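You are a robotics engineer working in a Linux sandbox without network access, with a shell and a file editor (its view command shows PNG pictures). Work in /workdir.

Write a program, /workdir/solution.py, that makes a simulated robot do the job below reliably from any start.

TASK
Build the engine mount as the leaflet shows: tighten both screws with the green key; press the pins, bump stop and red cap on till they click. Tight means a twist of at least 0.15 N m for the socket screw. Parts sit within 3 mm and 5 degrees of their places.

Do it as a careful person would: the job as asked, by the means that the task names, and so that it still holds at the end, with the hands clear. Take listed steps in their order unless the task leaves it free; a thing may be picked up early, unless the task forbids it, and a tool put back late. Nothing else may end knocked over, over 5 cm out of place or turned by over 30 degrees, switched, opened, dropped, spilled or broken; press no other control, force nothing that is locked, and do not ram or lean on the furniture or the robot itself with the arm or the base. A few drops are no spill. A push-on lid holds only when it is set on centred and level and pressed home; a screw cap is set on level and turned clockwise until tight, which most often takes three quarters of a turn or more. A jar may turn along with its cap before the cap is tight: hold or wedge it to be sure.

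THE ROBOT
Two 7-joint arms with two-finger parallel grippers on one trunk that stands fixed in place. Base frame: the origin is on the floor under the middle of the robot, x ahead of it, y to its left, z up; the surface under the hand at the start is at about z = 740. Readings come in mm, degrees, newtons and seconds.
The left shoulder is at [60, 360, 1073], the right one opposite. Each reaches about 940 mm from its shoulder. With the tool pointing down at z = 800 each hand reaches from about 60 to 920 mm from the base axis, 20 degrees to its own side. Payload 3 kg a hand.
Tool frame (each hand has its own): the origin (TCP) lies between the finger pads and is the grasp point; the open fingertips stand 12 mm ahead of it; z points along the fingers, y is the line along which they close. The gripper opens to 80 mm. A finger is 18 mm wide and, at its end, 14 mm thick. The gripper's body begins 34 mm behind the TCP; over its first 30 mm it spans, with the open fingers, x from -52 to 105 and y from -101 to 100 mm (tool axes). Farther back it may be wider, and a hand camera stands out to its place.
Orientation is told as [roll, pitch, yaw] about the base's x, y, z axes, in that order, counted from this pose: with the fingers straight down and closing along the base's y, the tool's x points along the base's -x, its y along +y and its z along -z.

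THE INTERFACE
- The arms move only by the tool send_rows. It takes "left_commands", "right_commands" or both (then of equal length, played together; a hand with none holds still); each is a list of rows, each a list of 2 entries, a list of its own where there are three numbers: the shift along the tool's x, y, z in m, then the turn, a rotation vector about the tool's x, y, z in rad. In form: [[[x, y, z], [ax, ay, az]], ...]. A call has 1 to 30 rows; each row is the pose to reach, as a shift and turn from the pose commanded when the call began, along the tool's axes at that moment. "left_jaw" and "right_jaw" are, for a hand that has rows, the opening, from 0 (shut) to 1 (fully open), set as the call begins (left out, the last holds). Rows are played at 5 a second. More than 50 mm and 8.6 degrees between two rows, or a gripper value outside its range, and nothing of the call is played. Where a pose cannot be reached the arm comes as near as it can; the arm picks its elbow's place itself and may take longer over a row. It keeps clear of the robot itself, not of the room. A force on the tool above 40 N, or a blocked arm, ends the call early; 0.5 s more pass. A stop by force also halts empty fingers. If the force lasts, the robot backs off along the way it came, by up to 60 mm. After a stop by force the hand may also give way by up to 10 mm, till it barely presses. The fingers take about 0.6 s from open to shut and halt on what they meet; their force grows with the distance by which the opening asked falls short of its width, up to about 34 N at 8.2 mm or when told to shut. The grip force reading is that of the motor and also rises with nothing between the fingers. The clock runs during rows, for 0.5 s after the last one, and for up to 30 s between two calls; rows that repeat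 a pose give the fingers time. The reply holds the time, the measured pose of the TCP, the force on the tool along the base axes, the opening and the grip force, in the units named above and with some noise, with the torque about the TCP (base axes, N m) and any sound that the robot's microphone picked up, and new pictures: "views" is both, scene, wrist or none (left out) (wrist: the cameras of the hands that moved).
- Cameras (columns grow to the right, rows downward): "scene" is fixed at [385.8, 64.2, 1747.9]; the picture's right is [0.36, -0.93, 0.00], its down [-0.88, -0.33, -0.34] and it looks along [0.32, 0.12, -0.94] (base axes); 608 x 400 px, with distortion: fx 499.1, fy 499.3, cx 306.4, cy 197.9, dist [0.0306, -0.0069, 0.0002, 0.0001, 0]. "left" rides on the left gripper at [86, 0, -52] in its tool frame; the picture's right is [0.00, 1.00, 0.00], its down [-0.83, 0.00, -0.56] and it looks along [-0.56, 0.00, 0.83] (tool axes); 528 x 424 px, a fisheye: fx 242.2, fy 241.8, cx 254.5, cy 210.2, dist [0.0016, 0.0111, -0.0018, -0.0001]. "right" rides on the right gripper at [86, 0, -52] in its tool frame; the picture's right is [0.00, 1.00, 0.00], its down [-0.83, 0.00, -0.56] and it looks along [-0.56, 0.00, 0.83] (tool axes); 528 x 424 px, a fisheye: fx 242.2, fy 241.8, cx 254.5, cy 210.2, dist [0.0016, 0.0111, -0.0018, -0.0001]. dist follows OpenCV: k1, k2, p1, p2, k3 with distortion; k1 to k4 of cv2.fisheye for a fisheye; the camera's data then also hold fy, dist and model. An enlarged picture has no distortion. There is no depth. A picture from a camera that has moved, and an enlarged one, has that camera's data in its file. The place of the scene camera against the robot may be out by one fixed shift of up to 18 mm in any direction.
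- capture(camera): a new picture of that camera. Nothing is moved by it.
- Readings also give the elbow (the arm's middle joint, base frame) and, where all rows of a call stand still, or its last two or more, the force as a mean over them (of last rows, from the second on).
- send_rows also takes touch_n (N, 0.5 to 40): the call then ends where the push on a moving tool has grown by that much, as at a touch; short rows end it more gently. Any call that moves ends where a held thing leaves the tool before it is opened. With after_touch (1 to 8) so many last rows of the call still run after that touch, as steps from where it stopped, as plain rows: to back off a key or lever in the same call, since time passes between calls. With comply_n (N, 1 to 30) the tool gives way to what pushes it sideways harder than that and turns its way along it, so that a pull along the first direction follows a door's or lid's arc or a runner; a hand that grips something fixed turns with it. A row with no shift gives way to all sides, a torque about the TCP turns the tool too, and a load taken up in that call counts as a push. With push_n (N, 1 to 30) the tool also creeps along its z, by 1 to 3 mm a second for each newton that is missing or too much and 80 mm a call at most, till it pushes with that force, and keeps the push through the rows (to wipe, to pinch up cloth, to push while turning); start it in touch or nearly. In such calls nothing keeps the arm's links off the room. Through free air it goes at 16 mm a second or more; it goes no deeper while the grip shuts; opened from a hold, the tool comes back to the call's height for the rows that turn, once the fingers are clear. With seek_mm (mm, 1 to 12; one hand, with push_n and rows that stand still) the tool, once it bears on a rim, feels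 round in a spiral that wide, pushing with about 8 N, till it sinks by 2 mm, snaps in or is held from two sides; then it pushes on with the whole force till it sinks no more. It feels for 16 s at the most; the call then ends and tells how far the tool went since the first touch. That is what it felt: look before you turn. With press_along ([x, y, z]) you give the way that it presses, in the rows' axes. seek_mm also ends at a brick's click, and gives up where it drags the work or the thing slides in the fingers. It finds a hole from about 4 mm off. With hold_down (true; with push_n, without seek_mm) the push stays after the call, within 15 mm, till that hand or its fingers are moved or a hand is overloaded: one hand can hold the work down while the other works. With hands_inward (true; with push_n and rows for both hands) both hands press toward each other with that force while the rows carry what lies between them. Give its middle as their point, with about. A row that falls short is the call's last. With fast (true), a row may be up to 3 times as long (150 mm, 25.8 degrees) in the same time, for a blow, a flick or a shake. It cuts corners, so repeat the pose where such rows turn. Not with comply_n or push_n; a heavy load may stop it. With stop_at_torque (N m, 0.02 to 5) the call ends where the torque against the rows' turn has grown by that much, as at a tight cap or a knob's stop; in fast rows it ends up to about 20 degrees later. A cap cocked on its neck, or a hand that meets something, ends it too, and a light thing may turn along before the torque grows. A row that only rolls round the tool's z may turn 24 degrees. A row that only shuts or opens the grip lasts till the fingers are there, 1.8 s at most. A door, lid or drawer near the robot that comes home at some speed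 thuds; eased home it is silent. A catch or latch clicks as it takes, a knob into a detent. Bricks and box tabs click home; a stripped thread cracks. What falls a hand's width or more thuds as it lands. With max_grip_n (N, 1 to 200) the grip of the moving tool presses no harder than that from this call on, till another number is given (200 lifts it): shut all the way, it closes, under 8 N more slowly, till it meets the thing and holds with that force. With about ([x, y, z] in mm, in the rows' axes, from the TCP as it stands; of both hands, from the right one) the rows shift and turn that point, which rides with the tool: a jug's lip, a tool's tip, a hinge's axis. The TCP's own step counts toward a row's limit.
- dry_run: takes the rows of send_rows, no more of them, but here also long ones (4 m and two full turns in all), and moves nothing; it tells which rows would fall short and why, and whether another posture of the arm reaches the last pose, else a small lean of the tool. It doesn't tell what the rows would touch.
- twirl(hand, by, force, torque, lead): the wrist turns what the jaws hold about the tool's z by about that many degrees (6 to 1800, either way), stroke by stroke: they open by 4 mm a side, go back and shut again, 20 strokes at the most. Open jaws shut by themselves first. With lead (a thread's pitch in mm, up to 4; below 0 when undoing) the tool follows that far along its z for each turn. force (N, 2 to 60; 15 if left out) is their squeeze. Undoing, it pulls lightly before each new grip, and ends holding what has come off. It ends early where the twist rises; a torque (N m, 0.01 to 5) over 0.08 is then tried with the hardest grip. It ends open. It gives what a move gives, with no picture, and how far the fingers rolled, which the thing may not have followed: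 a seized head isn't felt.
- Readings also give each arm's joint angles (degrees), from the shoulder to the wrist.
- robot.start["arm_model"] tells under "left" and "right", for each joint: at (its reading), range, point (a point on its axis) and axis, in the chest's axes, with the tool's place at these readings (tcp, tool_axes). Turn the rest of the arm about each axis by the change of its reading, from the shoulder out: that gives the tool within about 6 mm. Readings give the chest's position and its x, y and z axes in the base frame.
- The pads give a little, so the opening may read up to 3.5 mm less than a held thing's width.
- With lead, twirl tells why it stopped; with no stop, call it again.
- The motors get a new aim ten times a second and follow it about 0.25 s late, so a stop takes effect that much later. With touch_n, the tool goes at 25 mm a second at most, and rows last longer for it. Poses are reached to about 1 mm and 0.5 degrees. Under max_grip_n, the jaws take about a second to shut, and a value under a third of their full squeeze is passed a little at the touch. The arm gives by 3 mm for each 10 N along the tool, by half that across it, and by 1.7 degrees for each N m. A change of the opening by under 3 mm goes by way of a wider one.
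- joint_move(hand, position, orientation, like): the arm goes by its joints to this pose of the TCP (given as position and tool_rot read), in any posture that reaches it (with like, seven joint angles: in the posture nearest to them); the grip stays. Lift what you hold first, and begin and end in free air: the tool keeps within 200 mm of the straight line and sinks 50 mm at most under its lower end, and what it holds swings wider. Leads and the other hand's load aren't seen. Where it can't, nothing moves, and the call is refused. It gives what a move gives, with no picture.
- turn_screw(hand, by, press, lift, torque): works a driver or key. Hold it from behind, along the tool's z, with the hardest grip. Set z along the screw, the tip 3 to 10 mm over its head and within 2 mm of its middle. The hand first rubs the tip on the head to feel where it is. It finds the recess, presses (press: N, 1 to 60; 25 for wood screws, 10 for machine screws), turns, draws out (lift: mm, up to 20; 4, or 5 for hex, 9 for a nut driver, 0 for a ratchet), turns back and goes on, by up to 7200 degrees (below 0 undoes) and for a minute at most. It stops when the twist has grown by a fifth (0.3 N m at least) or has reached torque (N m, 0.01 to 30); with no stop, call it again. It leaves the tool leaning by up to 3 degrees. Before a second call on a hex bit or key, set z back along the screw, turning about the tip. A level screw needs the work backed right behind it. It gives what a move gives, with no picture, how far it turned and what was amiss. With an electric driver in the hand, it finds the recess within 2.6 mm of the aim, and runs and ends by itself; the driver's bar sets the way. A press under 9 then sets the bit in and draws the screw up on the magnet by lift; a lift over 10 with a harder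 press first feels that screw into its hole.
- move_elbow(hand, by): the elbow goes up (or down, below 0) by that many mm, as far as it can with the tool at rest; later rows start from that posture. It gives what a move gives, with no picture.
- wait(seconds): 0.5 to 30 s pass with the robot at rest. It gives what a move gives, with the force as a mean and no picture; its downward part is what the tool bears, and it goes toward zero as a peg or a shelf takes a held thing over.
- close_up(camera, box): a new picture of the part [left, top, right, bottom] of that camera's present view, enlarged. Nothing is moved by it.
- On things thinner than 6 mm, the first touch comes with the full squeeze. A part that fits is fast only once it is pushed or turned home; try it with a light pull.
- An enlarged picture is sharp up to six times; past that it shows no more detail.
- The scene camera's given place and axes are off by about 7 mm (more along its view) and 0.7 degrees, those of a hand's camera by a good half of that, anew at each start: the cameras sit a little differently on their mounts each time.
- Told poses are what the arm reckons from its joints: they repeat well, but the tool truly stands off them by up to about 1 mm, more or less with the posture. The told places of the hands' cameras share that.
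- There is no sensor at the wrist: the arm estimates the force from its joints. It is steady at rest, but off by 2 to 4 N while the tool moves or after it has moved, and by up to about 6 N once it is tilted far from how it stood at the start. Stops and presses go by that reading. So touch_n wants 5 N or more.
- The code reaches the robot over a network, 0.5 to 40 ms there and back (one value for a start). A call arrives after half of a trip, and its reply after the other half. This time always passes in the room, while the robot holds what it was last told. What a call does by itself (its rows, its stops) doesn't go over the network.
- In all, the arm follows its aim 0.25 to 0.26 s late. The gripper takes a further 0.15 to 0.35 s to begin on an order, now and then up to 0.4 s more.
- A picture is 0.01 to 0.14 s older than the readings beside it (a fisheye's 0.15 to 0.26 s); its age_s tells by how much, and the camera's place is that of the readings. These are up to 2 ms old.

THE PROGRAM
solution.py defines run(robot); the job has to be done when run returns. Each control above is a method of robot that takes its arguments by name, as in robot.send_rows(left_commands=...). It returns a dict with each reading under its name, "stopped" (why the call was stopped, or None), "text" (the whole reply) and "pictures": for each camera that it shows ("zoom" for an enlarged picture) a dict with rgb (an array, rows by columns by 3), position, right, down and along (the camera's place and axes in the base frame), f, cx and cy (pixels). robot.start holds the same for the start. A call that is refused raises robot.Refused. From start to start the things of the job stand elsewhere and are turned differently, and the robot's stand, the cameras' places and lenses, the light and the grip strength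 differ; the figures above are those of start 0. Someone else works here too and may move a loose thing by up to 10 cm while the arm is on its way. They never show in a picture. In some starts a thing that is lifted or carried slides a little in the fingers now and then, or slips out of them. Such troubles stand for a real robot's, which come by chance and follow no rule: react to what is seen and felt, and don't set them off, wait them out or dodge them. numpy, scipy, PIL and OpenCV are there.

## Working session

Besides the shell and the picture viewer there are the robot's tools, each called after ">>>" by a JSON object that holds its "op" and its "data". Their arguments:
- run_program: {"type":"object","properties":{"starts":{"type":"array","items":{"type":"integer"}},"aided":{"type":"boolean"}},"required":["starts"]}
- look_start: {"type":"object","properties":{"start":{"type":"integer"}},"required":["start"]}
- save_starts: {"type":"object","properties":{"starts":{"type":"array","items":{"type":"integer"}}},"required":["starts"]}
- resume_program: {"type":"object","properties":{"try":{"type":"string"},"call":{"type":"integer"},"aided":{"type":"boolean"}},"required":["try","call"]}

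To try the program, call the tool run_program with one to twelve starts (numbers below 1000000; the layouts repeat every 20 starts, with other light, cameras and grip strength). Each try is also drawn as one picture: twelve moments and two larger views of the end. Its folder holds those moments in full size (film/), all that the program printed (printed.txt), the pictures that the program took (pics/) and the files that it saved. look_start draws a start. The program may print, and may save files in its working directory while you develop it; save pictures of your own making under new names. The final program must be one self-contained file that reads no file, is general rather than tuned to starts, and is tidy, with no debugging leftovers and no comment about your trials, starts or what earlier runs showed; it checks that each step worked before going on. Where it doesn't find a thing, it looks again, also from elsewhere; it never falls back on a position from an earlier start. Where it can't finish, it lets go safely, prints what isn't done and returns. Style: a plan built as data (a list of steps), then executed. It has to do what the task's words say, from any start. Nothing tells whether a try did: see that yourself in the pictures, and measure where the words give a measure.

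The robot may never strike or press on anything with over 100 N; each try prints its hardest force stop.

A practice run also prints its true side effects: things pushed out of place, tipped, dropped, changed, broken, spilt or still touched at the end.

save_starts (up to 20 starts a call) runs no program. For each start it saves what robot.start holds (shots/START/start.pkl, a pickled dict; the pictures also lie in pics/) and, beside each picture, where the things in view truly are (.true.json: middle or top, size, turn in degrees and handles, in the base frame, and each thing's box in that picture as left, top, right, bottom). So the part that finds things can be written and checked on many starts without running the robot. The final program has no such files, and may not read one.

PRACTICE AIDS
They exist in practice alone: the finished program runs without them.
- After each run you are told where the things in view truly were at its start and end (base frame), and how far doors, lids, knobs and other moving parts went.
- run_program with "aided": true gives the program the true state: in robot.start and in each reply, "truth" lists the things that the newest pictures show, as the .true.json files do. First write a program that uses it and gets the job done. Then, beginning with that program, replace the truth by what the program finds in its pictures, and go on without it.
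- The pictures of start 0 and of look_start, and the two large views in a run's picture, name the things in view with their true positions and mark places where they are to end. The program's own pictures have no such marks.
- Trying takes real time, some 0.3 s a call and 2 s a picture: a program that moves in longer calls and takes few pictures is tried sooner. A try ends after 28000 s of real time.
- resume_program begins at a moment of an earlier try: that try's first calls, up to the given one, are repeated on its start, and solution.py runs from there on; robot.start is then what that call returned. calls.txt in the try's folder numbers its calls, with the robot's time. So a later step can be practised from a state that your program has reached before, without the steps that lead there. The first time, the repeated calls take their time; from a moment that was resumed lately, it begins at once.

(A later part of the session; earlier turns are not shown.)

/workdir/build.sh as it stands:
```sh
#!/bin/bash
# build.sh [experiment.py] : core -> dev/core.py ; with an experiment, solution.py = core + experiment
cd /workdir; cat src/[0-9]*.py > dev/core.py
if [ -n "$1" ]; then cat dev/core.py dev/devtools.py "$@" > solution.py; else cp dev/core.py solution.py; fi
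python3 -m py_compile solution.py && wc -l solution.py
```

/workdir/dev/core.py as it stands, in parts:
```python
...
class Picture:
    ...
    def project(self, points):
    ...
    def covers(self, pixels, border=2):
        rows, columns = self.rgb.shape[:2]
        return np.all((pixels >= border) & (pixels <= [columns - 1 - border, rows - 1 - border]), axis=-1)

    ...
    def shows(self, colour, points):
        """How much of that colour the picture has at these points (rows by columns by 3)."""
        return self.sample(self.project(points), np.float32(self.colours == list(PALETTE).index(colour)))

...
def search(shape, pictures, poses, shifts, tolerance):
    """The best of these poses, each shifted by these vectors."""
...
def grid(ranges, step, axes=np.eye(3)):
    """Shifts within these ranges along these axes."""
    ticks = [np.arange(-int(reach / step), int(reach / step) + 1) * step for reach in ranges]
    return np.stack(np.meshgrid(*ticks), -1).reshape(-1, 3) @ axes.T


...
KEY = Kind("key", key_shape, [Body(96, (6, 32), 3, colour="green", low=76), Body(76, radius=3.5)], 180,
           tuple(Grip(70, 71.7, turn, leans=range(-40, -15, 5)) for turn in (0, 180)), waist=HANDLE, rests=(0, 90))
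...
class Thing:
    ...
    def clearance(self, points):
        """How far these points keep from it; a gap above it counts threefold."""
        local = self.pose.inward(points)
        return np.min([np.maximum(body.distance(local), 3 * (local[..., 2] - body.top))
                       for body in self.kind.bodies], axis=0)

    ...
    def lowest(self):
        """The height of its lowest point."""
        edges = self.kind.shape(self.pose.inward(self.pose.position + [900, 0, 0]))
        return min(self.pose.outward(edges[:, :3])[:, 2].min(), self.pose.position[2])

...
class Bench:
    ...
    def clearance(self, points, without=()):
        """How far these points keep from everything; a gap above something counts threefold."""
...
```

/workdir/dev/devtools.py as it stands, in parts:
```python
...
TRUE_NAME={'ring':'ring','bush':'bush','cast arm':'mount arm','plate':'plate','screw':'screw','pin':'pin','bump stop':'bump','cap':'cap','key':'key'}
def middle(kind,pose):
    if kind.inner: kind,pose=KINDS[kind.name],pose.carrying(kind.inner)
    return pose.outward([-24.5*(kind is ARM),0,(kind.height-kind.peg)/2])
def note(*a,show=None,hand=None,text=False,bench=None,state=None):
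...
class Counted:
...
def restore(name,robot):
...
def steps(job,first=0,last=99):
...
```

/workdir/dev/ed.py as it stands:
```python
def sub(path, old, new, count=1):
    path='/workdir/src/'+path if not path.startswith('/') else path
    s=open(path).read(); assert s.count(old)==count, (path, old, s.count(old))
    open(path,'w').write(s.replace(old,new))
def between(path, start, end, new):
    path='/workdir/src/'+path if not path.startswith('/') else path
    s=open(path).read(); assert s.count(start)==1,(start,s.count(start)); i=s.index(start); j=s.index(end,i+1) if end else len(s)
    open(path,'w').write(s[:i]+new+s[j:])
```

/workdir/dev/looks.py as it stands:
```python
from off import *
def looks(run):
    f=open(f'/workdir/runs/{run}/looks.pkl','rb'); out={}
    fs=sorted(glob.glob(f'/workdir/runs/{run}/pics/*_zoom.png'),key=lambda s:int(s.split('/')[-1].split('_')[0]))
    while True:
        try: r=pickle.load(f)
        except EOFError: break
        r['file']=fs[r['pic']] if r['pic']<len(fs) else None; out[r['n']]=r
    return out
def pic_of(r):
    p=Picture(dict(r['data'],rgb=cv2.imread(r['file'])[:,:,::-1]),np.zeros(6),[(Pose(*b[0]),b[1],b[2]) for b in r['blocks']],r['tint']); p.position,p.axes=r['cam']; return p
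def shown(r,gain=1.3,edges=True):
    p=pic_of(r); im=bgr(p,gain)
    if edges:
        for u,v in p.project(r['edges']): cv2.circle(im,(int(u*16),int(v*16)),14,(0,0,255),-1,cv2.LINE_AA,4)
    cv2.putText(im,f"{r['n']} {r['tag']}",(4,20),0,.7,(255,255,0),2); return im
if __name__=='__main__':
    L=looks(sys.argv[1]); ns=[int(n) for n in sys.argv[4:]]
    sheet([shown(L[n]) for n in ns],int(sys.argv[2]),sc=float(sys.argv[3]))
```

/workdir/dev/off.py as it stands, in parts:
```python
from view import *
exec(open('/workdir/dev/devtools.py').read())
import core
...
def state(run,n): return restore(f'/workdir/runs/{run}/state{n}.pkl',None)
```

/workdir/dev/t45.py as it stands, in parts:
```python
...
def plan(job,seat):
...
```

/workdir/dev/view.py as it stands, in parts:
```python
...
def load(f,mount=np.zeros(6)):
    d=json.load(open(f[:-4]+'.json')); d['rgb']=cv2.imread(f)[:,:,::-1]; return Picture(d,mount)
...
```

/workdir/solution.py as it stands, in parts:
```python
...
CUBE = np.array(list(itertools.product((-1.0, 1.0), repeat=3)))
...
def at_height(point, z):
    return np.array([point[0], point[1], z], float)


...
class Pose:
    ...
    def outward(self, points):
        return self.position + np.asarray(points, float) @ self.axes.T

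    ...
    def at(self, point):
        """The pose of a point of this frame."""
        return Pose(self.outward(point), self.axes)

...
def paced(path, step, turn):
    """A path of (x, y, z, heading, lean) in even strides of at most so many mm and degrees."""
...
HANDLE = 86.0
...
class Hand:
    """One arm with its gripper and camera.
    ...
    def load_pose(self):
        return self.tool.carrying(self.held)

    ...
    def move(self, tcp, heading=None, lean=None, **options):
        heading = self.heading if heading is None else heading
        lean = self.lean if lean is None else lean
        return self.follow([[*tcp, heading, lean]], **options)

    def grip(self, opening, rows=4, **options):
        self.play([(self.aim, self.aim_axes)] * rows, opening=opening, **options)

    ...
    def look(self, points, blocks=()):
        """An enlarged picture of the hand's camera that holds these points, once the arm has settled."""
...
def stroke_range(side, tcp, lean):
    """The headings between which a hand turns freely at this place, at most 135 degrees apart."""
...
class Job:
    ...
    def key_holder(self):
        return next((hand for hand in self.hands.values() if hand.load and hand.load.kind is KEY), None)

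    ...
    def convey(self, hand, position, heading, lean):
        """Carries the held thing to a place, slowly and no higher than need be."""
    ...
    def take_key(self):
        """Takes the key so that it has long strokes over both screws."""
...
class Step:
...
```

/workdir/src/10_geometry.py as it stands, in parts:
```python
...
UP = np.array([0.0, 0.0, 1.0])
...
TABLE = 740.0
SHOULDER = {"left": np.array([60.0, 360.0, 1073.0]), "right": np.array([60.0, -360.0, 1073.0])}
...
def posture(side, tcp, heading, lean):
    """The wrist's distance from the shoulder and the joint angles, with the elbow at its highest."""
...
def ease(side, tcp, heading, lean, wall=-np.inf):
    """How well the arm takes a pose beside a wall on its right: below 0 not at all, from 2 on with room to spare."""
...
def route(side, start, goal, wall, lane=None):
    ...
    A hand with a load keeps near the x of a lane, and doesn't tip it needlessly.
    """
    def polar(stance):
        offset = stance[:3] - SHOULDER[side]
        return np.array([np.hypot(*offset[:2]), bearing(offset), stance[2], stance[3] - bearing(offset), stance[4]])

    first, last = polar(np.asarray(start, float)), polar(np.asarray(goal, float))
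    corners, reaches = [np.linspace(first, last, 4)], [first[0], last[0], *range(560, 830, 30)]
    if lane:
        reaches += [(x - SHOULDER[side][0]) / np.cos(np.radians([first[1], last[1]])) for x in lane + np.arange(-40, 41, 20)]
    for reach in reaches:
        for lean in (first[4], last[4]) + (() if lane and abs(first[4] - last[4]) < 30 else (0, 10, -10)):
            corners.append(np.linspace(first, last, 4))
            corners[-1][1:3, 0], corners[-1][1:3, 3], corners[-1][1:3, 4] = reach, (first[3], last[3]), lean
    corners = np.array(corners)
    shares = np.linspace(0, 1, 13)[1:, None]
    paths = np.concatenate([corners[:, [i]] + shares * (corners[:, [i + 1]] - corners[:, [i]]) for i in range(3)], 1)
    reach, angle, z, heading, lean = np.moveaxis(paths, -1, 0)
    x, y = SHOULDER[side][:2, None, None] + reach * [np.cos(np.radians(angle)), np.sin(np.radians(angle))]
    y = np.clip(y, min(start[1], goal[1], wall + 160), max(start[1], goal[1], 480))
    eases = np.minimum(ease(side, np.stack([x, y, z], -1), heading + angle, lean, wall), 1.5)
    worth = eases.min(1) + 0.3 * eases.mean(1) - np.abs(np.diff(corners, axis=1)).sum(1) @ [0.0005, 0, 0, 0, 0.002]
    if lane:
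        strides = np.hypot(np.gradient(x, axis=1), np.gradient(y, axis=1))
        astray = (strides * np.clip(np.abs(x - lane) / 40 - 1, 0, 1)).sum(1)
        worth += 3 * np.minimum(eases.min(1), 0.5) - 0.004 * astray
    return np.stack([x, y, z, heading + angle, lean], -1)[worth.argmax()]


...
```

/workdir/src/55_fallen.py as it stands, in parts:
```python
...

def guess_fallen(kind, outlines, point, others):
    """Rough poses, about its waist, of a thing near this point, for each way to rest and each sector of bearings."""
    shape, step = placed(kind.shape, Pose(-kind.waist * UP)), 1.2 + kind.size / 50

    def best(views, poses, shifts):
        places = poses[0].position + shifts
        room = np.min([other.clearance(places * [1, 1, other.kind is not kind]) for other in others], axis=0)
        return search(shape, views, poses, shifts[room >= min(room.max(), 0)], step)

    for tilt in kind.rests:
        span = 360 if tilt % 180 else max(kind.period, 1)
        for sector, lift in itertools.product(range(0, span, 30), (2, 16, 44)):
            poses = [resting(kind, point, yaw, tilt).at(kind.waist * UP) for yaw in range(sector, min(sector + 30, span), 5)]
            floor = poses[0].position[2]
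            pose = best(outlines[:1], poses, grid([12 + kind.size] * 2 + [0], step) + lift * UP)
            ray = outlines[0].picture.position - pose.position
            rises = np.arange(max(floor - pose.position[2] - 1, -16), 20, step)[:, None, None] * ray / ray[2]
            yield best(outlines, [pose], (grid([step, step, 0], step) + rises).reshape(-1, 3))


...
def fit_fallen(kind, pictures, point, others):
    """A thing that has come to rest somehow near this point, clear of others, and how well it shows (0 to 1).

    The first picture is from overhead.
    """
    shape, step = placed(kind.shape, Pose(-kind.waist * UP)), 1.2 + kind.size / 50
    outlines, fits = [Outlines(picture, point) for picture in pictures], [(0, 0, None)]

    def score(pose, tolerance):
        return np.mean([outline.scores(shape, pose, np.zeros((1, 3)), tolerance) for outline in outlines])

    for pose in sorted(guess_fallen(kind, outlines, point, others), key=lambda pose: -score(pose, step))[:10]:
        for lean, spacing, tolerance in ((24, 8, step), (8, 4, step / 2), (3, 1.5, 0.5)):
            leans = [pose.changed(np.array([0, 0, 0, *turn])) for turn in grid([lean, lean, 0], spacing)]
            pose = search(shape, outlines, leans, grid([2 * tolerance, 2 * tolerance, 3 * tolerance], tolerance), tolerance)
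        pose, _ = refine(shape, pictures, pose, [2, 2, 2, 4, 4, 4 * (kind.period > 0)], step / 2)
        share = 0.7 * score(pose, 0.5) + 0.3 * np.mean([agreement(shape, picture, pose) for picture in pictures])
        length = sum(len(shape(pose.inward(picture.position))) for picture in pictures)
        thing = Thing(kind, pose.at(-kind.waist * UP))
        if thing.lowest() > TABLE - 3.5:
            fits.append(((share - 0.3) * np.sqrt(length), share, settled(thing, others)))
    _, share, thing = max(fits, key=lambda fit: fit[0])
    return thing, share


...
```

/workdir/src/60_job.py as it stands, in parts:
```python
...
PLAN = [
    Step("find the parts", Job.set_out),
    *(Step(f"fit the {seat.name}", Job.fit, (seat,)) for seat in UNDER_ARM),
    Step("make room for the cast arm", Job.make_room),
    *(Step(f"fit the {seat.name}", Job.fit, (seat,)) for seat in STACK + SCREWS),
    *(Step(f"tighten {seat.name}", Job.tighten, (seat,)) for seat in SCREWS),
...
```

View /workdir/tmp/a.png

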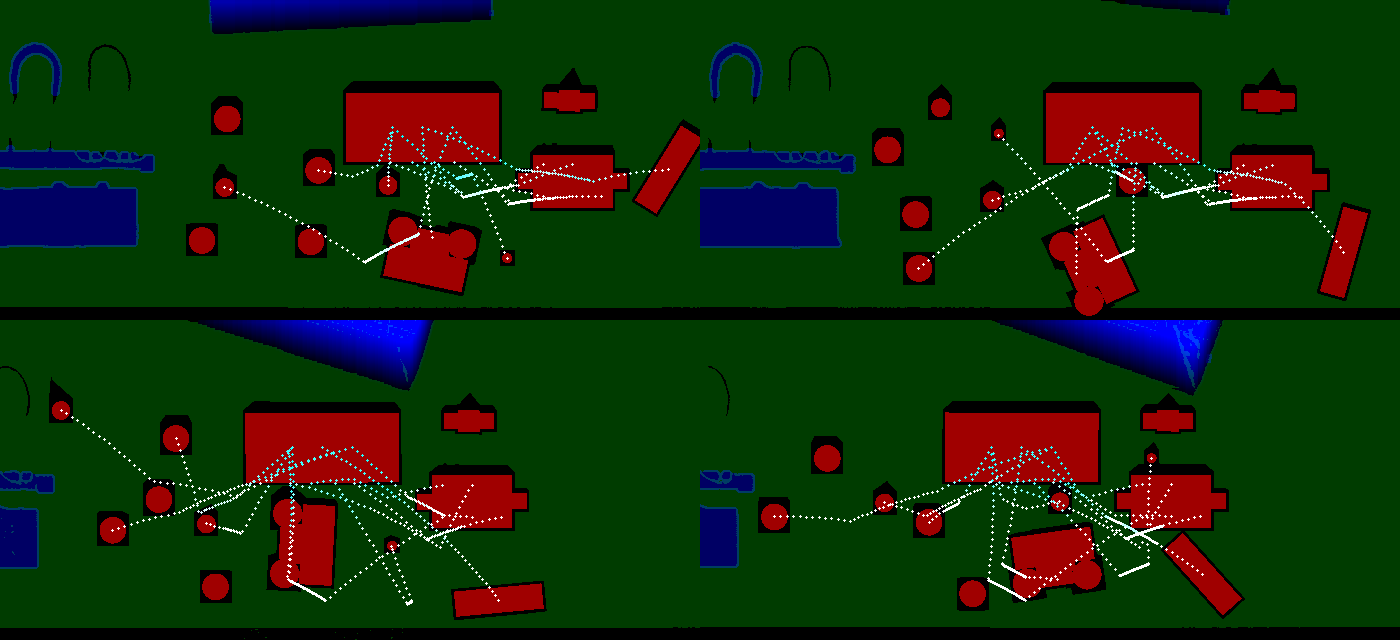

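```bash
cd /workdir; ls bak; grep -n "def convey" -A14 src/60_job.py | head -20; cd dev; cat > t46.py <<'E'
exec(open('t45.py').read().split("ims=[]")[0])
for run,i in (('037_start28',4),('037_start30',18)):
    job=state(run,i); w,b=plan(job,PLAN[i].arguments[0]); e=ease('right',w[:,:3],w[:,3],w[:,4],job.bench.wall); k=e.argmin()
    print(w[0],w[k],w[-1],posture('right',w[k,:3],w[k,3],w[k,4])); print([round(float(ease('right',w[k,:3]+dz*UP,w[k,3],w[k,4])),2) for dz in (0,30,60,90)], e[::6].round(1))
E
python3 t46.py
```

```text
src_a
src_b
src_c
src_d
src_e
src_f
src_g
src_h
src_i
86:    def convey(self, hand, position, heading, lean):
87-        """Carries the held thing to a place, slowly and no higher than need be."""
88-        tcp = hand.tcp_for(position, heading, lean)
89-        path = self.route(hand, [*tcp, heading, lean])
90-        points = np.vstack([hand_points(hand.width), Thing(hand.load.kind, hand.held).underside()])
91-        path = self.bench.low_way(paced(np.vstack([hand.stance, path]), 10, 4), points)
92-        stopped = hand.follow(path, step=12, turn=4)
93-        self.trail = sorted((at_height(point, TABLE + 10) for point in path[::4]), key=lambda point: np.linalg.norm(point - hand.tcp))
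94-        hand.recentre()
95-        if stopped or (tcp[2] < path[-1, 2] - 1 and hand.move(tcp, step=12, touch_n=15)):
96-            raise Trouble(f"the {hand.load.kind.name} " + ("was stopped on its way" if hand.holds() else "slipped out of the fingers"))
97-
98-    def look_down_on(self, hand, point, heading, lean, reach=14, beside=(0, 0, 0)):
99-        """A picture of a point from as nearly overhead, or so far beside that, as the empty hand gets.
100-
bush 2       <r c390 t35  n=116 ease 1.6 -0.1 3.0 t=0.56 [50 50 50 50 58 58 58 58 98]
[728.   187.13 818.88 390.    35.  ] [627.62  -5.43 818.88 382.67  35.  ] [ 817.79 -154.84  866.88   80.     35.  ] (np.float64(557.4494406075435), array([ 24.87,  39.68,   0.  , 105.51, -96.1 ,   1.27, -82.1 ]))
[-0.07, -0.07, -0.05, 0.02] [ 1.6  0.6  0.2 -0.  -0.1  1.5  3.   3.   3.   3.   3.   2.3  2.6  3.   3.   3.   3.   3.   3.   3. ]
cap          <r c370 t45  n=113 ease 1.4 -0.0 2.9 t=0.60 [50 50 50 50 50 50 50 50 82]
[806.72  76.   810.71 370.    45.  ] [618.65 -84.16 810.71 366.    45.  ] [ 763.44 -129.81  842.71   70.     45.  ] (np.float64(520.6350338891515), array([  24.73,   33.62,    0.  ,  114.44, -130.52,   17.39,  -34.66]))
[-0.03, 0.2, 0.47, 0.79] [1.4 1.  1.  0.6 0.1 1.3 2.7 3.  3.  3.  2.5 1.  2.5 3.  3.  3.  2.7 2.3 2.7]
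```

```bash
cd /workdir; cat > tmp/e.py <<'E'
import sys; sys.path.insert(0,'/workdir/dev')
from ed import *
f='10_geometry.py'
between(f,"    if lane:\n        reaches +=","    corners = np.array(corners)",'''    leans, earlies = [first[4], last[4]] + ([] if lane and abs(first[4] - last[4]) < 30 else [0, 10, -10]), [0]
    if lane:
        reaches += [(x - SHOULDER[side][0]) / np.cos(np.radians([first[1], last[1]])) for x in lane + np.arange(-40, 41, 20)]
        earlies += [0.1 * (last[3] - first[3]), 0.25 * (last[3] - first[3])]
    for reach, lean, early in itertools.product(reaches, leans, earlies):
        corners.append(np.linspace(first, last, 4))
        corners[-1][1:3, 0], corners[-1][1:3, 3], corners[-1][1:3, 4] = reach, (first[3] + early, last[3] - early), lean
''')
sub(f,"    eases = np.minimum(ease(side, np.stack([x, y, z], -1), heading + angle, lean, wall), 1.5)","    eases = np.minimum(ease(side, np.stack([x, y, np.maximum(z, TABLE + 70)], -1), heading + angle, lean, wall), 1.5)")
E
python3 tmp/e.py; ./build.sh; cd dev; python3 t45.py 037_start28 037_start30 037_start39 037_start60 037_start33 037_start31 037_start37 039_start79 | awk '/ease/{for(i=1;i<=NF;i++) if($i=="ease"){ if($(i+2)<1.0) print}} /^0/{print}'
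```

```text
2289 solution.py
037_start28
037_start30
037_start39
cast arm     <l c42 t20 w n=23 ease 3.0 0.9 0.9 t=0.18 [50 50 50 67 98 98 98 98 98]
bump stop    <l c-40 t30  n=23 ease 1.6 0.9 0.9 t=0.14 [58 58 58 64 90 90 90 90 90]
037_start60
bump stop    <l c-40 t30  n=23 ease 1.6 0.9 0.9 t=0.14 [58 58 58 63 90 90 90 90 90]
037_start33
037_start31
cast arm     <l c113 t20  n=41 ease 3.0 0.9 0.9 t=0.32 [50 57 98 98 98 98 98 98 98]
037_start37
039_start79
cast arm     <l c42 t20 w n=23 ease 3.0 0.9 0.9 t=0.17 [50 50 50 67 98 98 98 98 98]
```

```bash
cd /workdir; cat > tmp/e.py <<'E'
import sys; sys.path.insert(0,'/workdir/dev')
from ed import *
f='55_fallen.py'
sub(f,'''def guess_fallen(kind''','''def may_be_waist(kind, picture, places):
    """Whether a picture allows the waist of a thing to be at these places: the key's handle has to show green."""
    return (picture.shows("green", places[None])[0] > 0.5) & picture.covers(picture.project(places)) | (kind is not KEY)


def guess_fallen(kind''')
between(f,"    def best(views","    for tilt in kind.rests",'''    def best(views, poses, shifts):
        places = poses[0].position + shifts
        room = np.min([other.clearance(places * [1, 1, other.kind is not kind]) for other in others], axis=0)
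        shifts = shifts[(room >= min(room.max(), 0)) & may_be_waist(kind, views[0].picture, places)]
        return search(shape, views, poses, shifts, step) if len(shifts) else None

''')
sub(f,'''            ray = outlines[0].picture.position - pose.position
            rises = np.arange(max(floor - pose.position[2] - 1, -16), 20, step)[:, None, None] * ray / ray[2]
            yield best(outlines, [pose], (grid([step, step, 0], step) + rises).reshape(-1, 3))
''','''            if pose:
                ray = outlines[0].picture.position - pose.position
                rises = np.arange(max(floor - pose.position[2] - 1, -16), 20, step)[:, None, None] * ray / ray[2]
                yield best(outlines, [pose], (grid([step, step, 0], step) + rises).reshape(-1, 3)) or pose
''')
sub(f,"        if thing.lowest() > TABLE - 3.5:","        if thing.lowest() > TABLE - 3.5 and sum(may_be_waist(kind, picture, pose.position[None]) for picture in pictures) > 1:")
E
python3 tmp/e.py; ./build.sh; cd dev; cat > t47.py <<'E'
from looks import *
import re
core.note=lambda *a,**k:None
def seeks(run,name):
    T=open(f'/workdir/runs/{run}/log.txt',errors='ignore').read().splitlines(); prev=0; step=0; L=looks(run)
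    fs={int(f.split('/')[-1].split('_')[0]):f for f in glob.glob(f'/workdir/runs/{run}/pics/*_zoom.png')}
    for l in T:
        m=re.match(r'\[(\d+)\] ',l)
        if not m: continue
        c=int(m[1]); s=re.search(r'== STEP (\d+)',l)
        if s: step=int(s[1])
        m=re.match(r'\[\d+\] seek (\D+) \[(.*?)\] (\S+)',l)
        if m and m[1]==name:
            job=state(run,step); P=[]
            for n in sorted(k for k in fs if prev<k<=c):
                p=load(fs[n]); ln=open(f'/workdir/runs/{run}/calls.txt').read().splitlines()
                pt=np.array(m[2].split(),float); side='left' if pt[1]+(0,100,-100)[min(len(P),2)]>0 else 'right'
                p=load(fs[n],job.hands[side].mount); p.table_tint=job.hands[side].table_tint; P.append(p)
            k=re.search(r'#(\d+)',l); tr=k and [t for t in L[int(k[1])]['truth'] or [] if TRUE_NAME[name] in t['name'] and 'stand' not in t['name'] and 'centre' in t]
            yield job,P,np.array(m[2].split(),float),l,tr
        prev=c
if __name__=='__main__':
  for run in sys.argv[1:]:
    print(run)
    for job,P,pt,l,tr in itertools.islice(seeks(run,'key'),7):
        t0=time.time(); th,sh=fit_fallen(KEY,P,pt,[t for t in job.bench.things if t.kind is not KEY])
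        print(pt.round(),len(P),'was',l.split('] ')[2][:4],'now %.2f'%sh,th and (middle(KEY,th.pose).round(),round(th.pose.tilt),round(th.lowest())),'true',tr and (tr[0]['centre'],tr[0].get('tilt')),'%.0fs'%(time.time()-t0))
E
python3 t47.py 039_start72 039_start74 039_start79 037_start39
```

```text
2296 solution.py
039_start72
[910. -52. 750.] 1 was 0.54 now 0.00 None true ([873.0, -33.0, 759.0], 96) 1s
[ 868. -230.  750.] 1 was 0.52 now 0.00 None true [] 3sTraceback (most recent call last):
  File "/workdir/dev/t47.py", line 26, in <module>
    t0=time.time(); th,sh=fit_fallen(KEY,P,pt,[t for t in job.bench.things if t.kind is not KEY])
                          ~~~~~~~~~~^^^^^^^^^^^^^^^^^^^^^^^^^^^^^^^^^^^^^^^^^^^^^^^^^^^^^^^^^^^^^
  File "/workdir/dev/core.py", line 1388, in fit_fallen
    for pose in sorted(guess_fallen(kind, outlines, point, others), key=lambda pose: -score(pose, step))[:10]:
                ~~~~~~^^^^^^^^^^^^^^^^^^^^^^^^^^^^^^^^^^^^^^^^^^^^^^^^^^^^^^^^^^^^^^^^^^^^^^^^^^^^^^^^^^
  File "/workdir/dev/core.py", line 1362, in guess_fallen
    pose = best(outlines[:1], poses, grid([12 + kind.size] * 2 + [0], step) + lift * UP)
  File "/workdir/dev/core.py", line 1354, in best
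    shifts = shifts[(room >= min(room.max(), 0)) & may_be_waist(kind, views[0].picture, places)]
                                                                      ~~~~~^^^
IndexError: list index out of range
```

```bash
cd /workdir/dev; python3 - <<'E'
s=open('t47.py').read()
s=s.replace("""            for n in sorted(k for k in fs if prev<k<=c):
                p=load(fs[n]); ln=open(f'/workdir/runs/{run}/calls.txt').read().splitlines()
""","""            k=re.search(r'#(\\d+)',l)
            if not k: continue
            i=L[int(k[1])]['pic']
            for n in sorted(fs)[i-1-(c-prev>=9):i+1]:
""")
open('t47.py','w').write(s)
E
python3 t47.py 039_start72 039_start74 039_start79 037_start39
```

```text
039_start72
[910. -52. 750.] 3 was 0.54 now 0.00 None true ([873.0, -33.0, 759.0], 96) 2s
[ 868. -230.  750.] 3 was 0.52 now 0.00 None true [] 6s
[ 714. -235.  750.] 3 was 0.52 now 0.00 None true [] 6s
[ 735. -198.  750.] 3 was 0.50 now 0.00 None true [] 5s
[ 756. -162.  750.] 3 was 0.60 now 0.00 None true [] 6s
[ 778. -126.  750.] 3 was 0.62 now 0.43 (array([844., -58., 778.]), 102, 760) true ([873.0, -33.0, 759.0], 96) 6s
[ 756. -162.  750.] 3 was 0.54 now 0.00 None true [] 6s
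039_start74
[ 923. -279.  750.] 3 was 0.58 now 0.00 None true [] 2s
[ 765. -284.  750.] 3 was 0.54 now 0.00 None true [] 4s
[ 786. -248.  750.] 3 was 0.54 now 0.00 None true [] 4s
[ 807. -212.  750.] 3 was 0.56 now 0.00 None true ([912.0, -87.0, 762.0], 94) 5s
[ 828. -176.  750.] 3 was 0.58 now 0.00 None true ([912.0, -87.0, 762.0], 94) 5s
[ 849. -140.  750.] 3 was 0.59 now 0.51 (array([960., -85., 761.]), 67, 740) true ([912.0, -87.0, 762.0], 94) 6s
[ 922. -279.  750.] 3 was 0.55 now 0.00 None true [] 2s
039_start79
[ 932. -182.  750.] 3 was 0.76 now 0.75 (array([ 857., -183.,  794.]), 6, 746) true ([857.0, -182.0, 792.0], 5) 7s
[ 676. -318.  828.] 3 was 0.87 now 0.87 (array([ 688., -313.,  747.]), 87, 740) true ([687.0, -312.0, 749.0], 90) 6s
[ 807. -364.  751.] 3 was 0.85 now 0.86 (array([ 808., -401.,  748.]), 87, 740) true ([807.0, -400.0, 749.0], 90) 6s
037_start39
[ 898. -296.  750.] 3 was 0.90 now 0.90 (array([ 875., -296.,  749.]), 89, 740) true ([874.0, -297.0, 749.0], 90) 5s
[ 898. -296.  750.] 2 was 0.90 now 0.73 (array([ 870., -293.,  754.]), 76, 740) true ([874.0, -297.0, 749.0], 90) 4s
[ 898. -296.  750.] 2 was 0.90 now 0.73 (array([ 870., -293.,  754.]), 76, 740) true ([874.0, -297.0, 749.0], 90) 4s
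[ 639. -328.  751.] 3 was 0.85 now 0.85 (array([ 638., -367.,  748.]), 89, 740) true ([639.0, -367.0, 749.0], 90) 6s
[ 639. -328.  751.] 2 was 0.85 now 0.85 (array([ 638., -367.,  749.]), 89, 740) true ([639.0, -367.0, 749.0], 90) 4s
[ 639. -328.  751.] 2 was 0.85 now 0.85 (array([ 638., -367.,  749.]), 89, 740) true ([639.0, -367.0, 749.0], 90) 4s
```

```bash
cd /workdir; cat > dev/e25.py <<'E'
CHANCE={'ring':.1,'bush':.35,'cast arm':.4,'plate':.6,'screw':.45,'key':.7,'pin':.45,'bump stop':.7,'cap':.6}
ARMED=[False]; RNG=[None]; JOB=[None]
plain_follow=Hand.follow
def follow(hand,path,step=40.0,turn=7.0,rest=1,**o):
    if hand.load and ARMED[0] and step==12 and turn==4:
        ARMED[0]=False; rng=RNG[0]; kind=hand.load.kind
        if rng.random()<CHANCE[kind.name]:
            P=paced(np.vstack([hand.stance,path]),12,4); k=int(rng.uniform(0.03,.9)*len(P))+1
            plain_follow(hand,P[:k],12.1,4.1,0); at=hand.load_pose.position
            plain_follow(hand,P[k:k+6],12.1,4.1,2,opening=hand.hold.width+7)
            hand.move(at_height(hand.aim,TABLE+230)); hand.grip(0,5)
            hand.look(hand.aim+CUBE*[400,400,0]-240*UP)
            T=[(np.round(t['centre']).astype(int).tolist(),t.get('tilt')) for t in TRUTH[0] or [] if TRUE_NAME[kind.name] in t['name'] and 'centre' in t and 'leaf' not in t['name']]
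            note('== DROPPED',kind.name,'at',at.round(),T); return True
    return plain_follow(hand,path,step,turn,rest,**o)
Hand.follow=follow
def try_key(job):
    hand=job.key_holder() or job.take_key(); screw=job.fitted['screw 1']
    _,high,_=stroke_range(hand.side,screw.pose.outward((HANDLE+2)*UP),hand.lean)
    job.convey(hand,screw.pose.outward(25*UP),high-30,hand.lean)
PLAN[12:14]=[Step('key 1',try_key),Step('key 2',try_key)]
plain_carry_out=Job.carry_out
def carry_out(job,step):
    ARMED[0]=step.name not in ('key 2','put the key back'); return plain_carry_out(job,step)
Job.carry_out=carry_out
def run(robot):
    job=Job(Counted(robot)); RNG[0]=np.random.default_rng(int(abs(job.hands['left'].tcp).sum()*100)+SEED)
    import builtins; say=builtins.print
    builtins.print=lambda *a,**k: say(*a,**k) if 'slipped out' not in str(a[0]) else None
    steps(job)
SEED=1
E
./build.sh dev/e25.py; cp -r src bak/src_j; cat > dev/t48.py <<'E'
# offline smoke test of convey and of the forced drop with a mock robot
import sys; sys.path.insert(0,'/workdir'); import os; os.chdir('/workdir/tmp')
import solution as S, numpy as np
from scipy.spatial.transform import Rotation as R
class Mock:
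    Refused=ValueError
    def send_rows(s,**k):
        h=s.h; rows=k[h.side+'_commands']; d,r=rows[-1]; prev=np.zeros(3)
        for a,b in rows: assert np.linalg.norm(np.array(a)-prev)<=.05; prev=np.array(a)
        p=h.aim+h.aim_axes@np.array(d)*1000; A=h.aim_axes@R.from_rotvec(r).as_matrix()
        rep=dict(h.reply,stopped=None,text=''); rep[h.side+'_position']=p; rep[h.side+'_tool_rot']=R.from_matrix(A@np.diag([-1.,1,-1])).as_euler('xyz',degrees=True)
        print(len(rows),p.round(),{a:b for a,b in k.items() if 'commands' not in a}); return rep
m=Mock(); j=S.restore('/workdir/runs/037_start30/state13.pkl',m); h=m.h=j.key_holder(); S.RNG[0]=np.random.default_rng(3); S.JOB[0]=j
S.try_key(j); print(len(j.trail))
j.convey(h,j.key_home.position+45*S.UP,h.heading,h.lean)
S.Hand.look=lambda *a,**k:None; S.ARMED[0]=True; S.CHANCE['key']=1
try: S.try_key(j)
except S.Trouble as t: print(t)
E
python3 dev/t48.py
```

```text
2429 solution.py
26 [818. -65. 943.] {}
2 [818. -65. 931.] {'touch_n': 15}
6
30 [ 760. -283.  895.] {}
11 [ 859. -329.  887.] {}
2 [ 859. -329.  878.] {'touch_n': 15}
9 [ 777. -290.  895.] {}
8 [ 715. -267.  879.] {'right_jaw': 0.9625}
4 [ 715. -267.  970.] {}
5 [ 715. -267.  970.] {'right_jaw': 0.0}
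the key was stopped on its way
```

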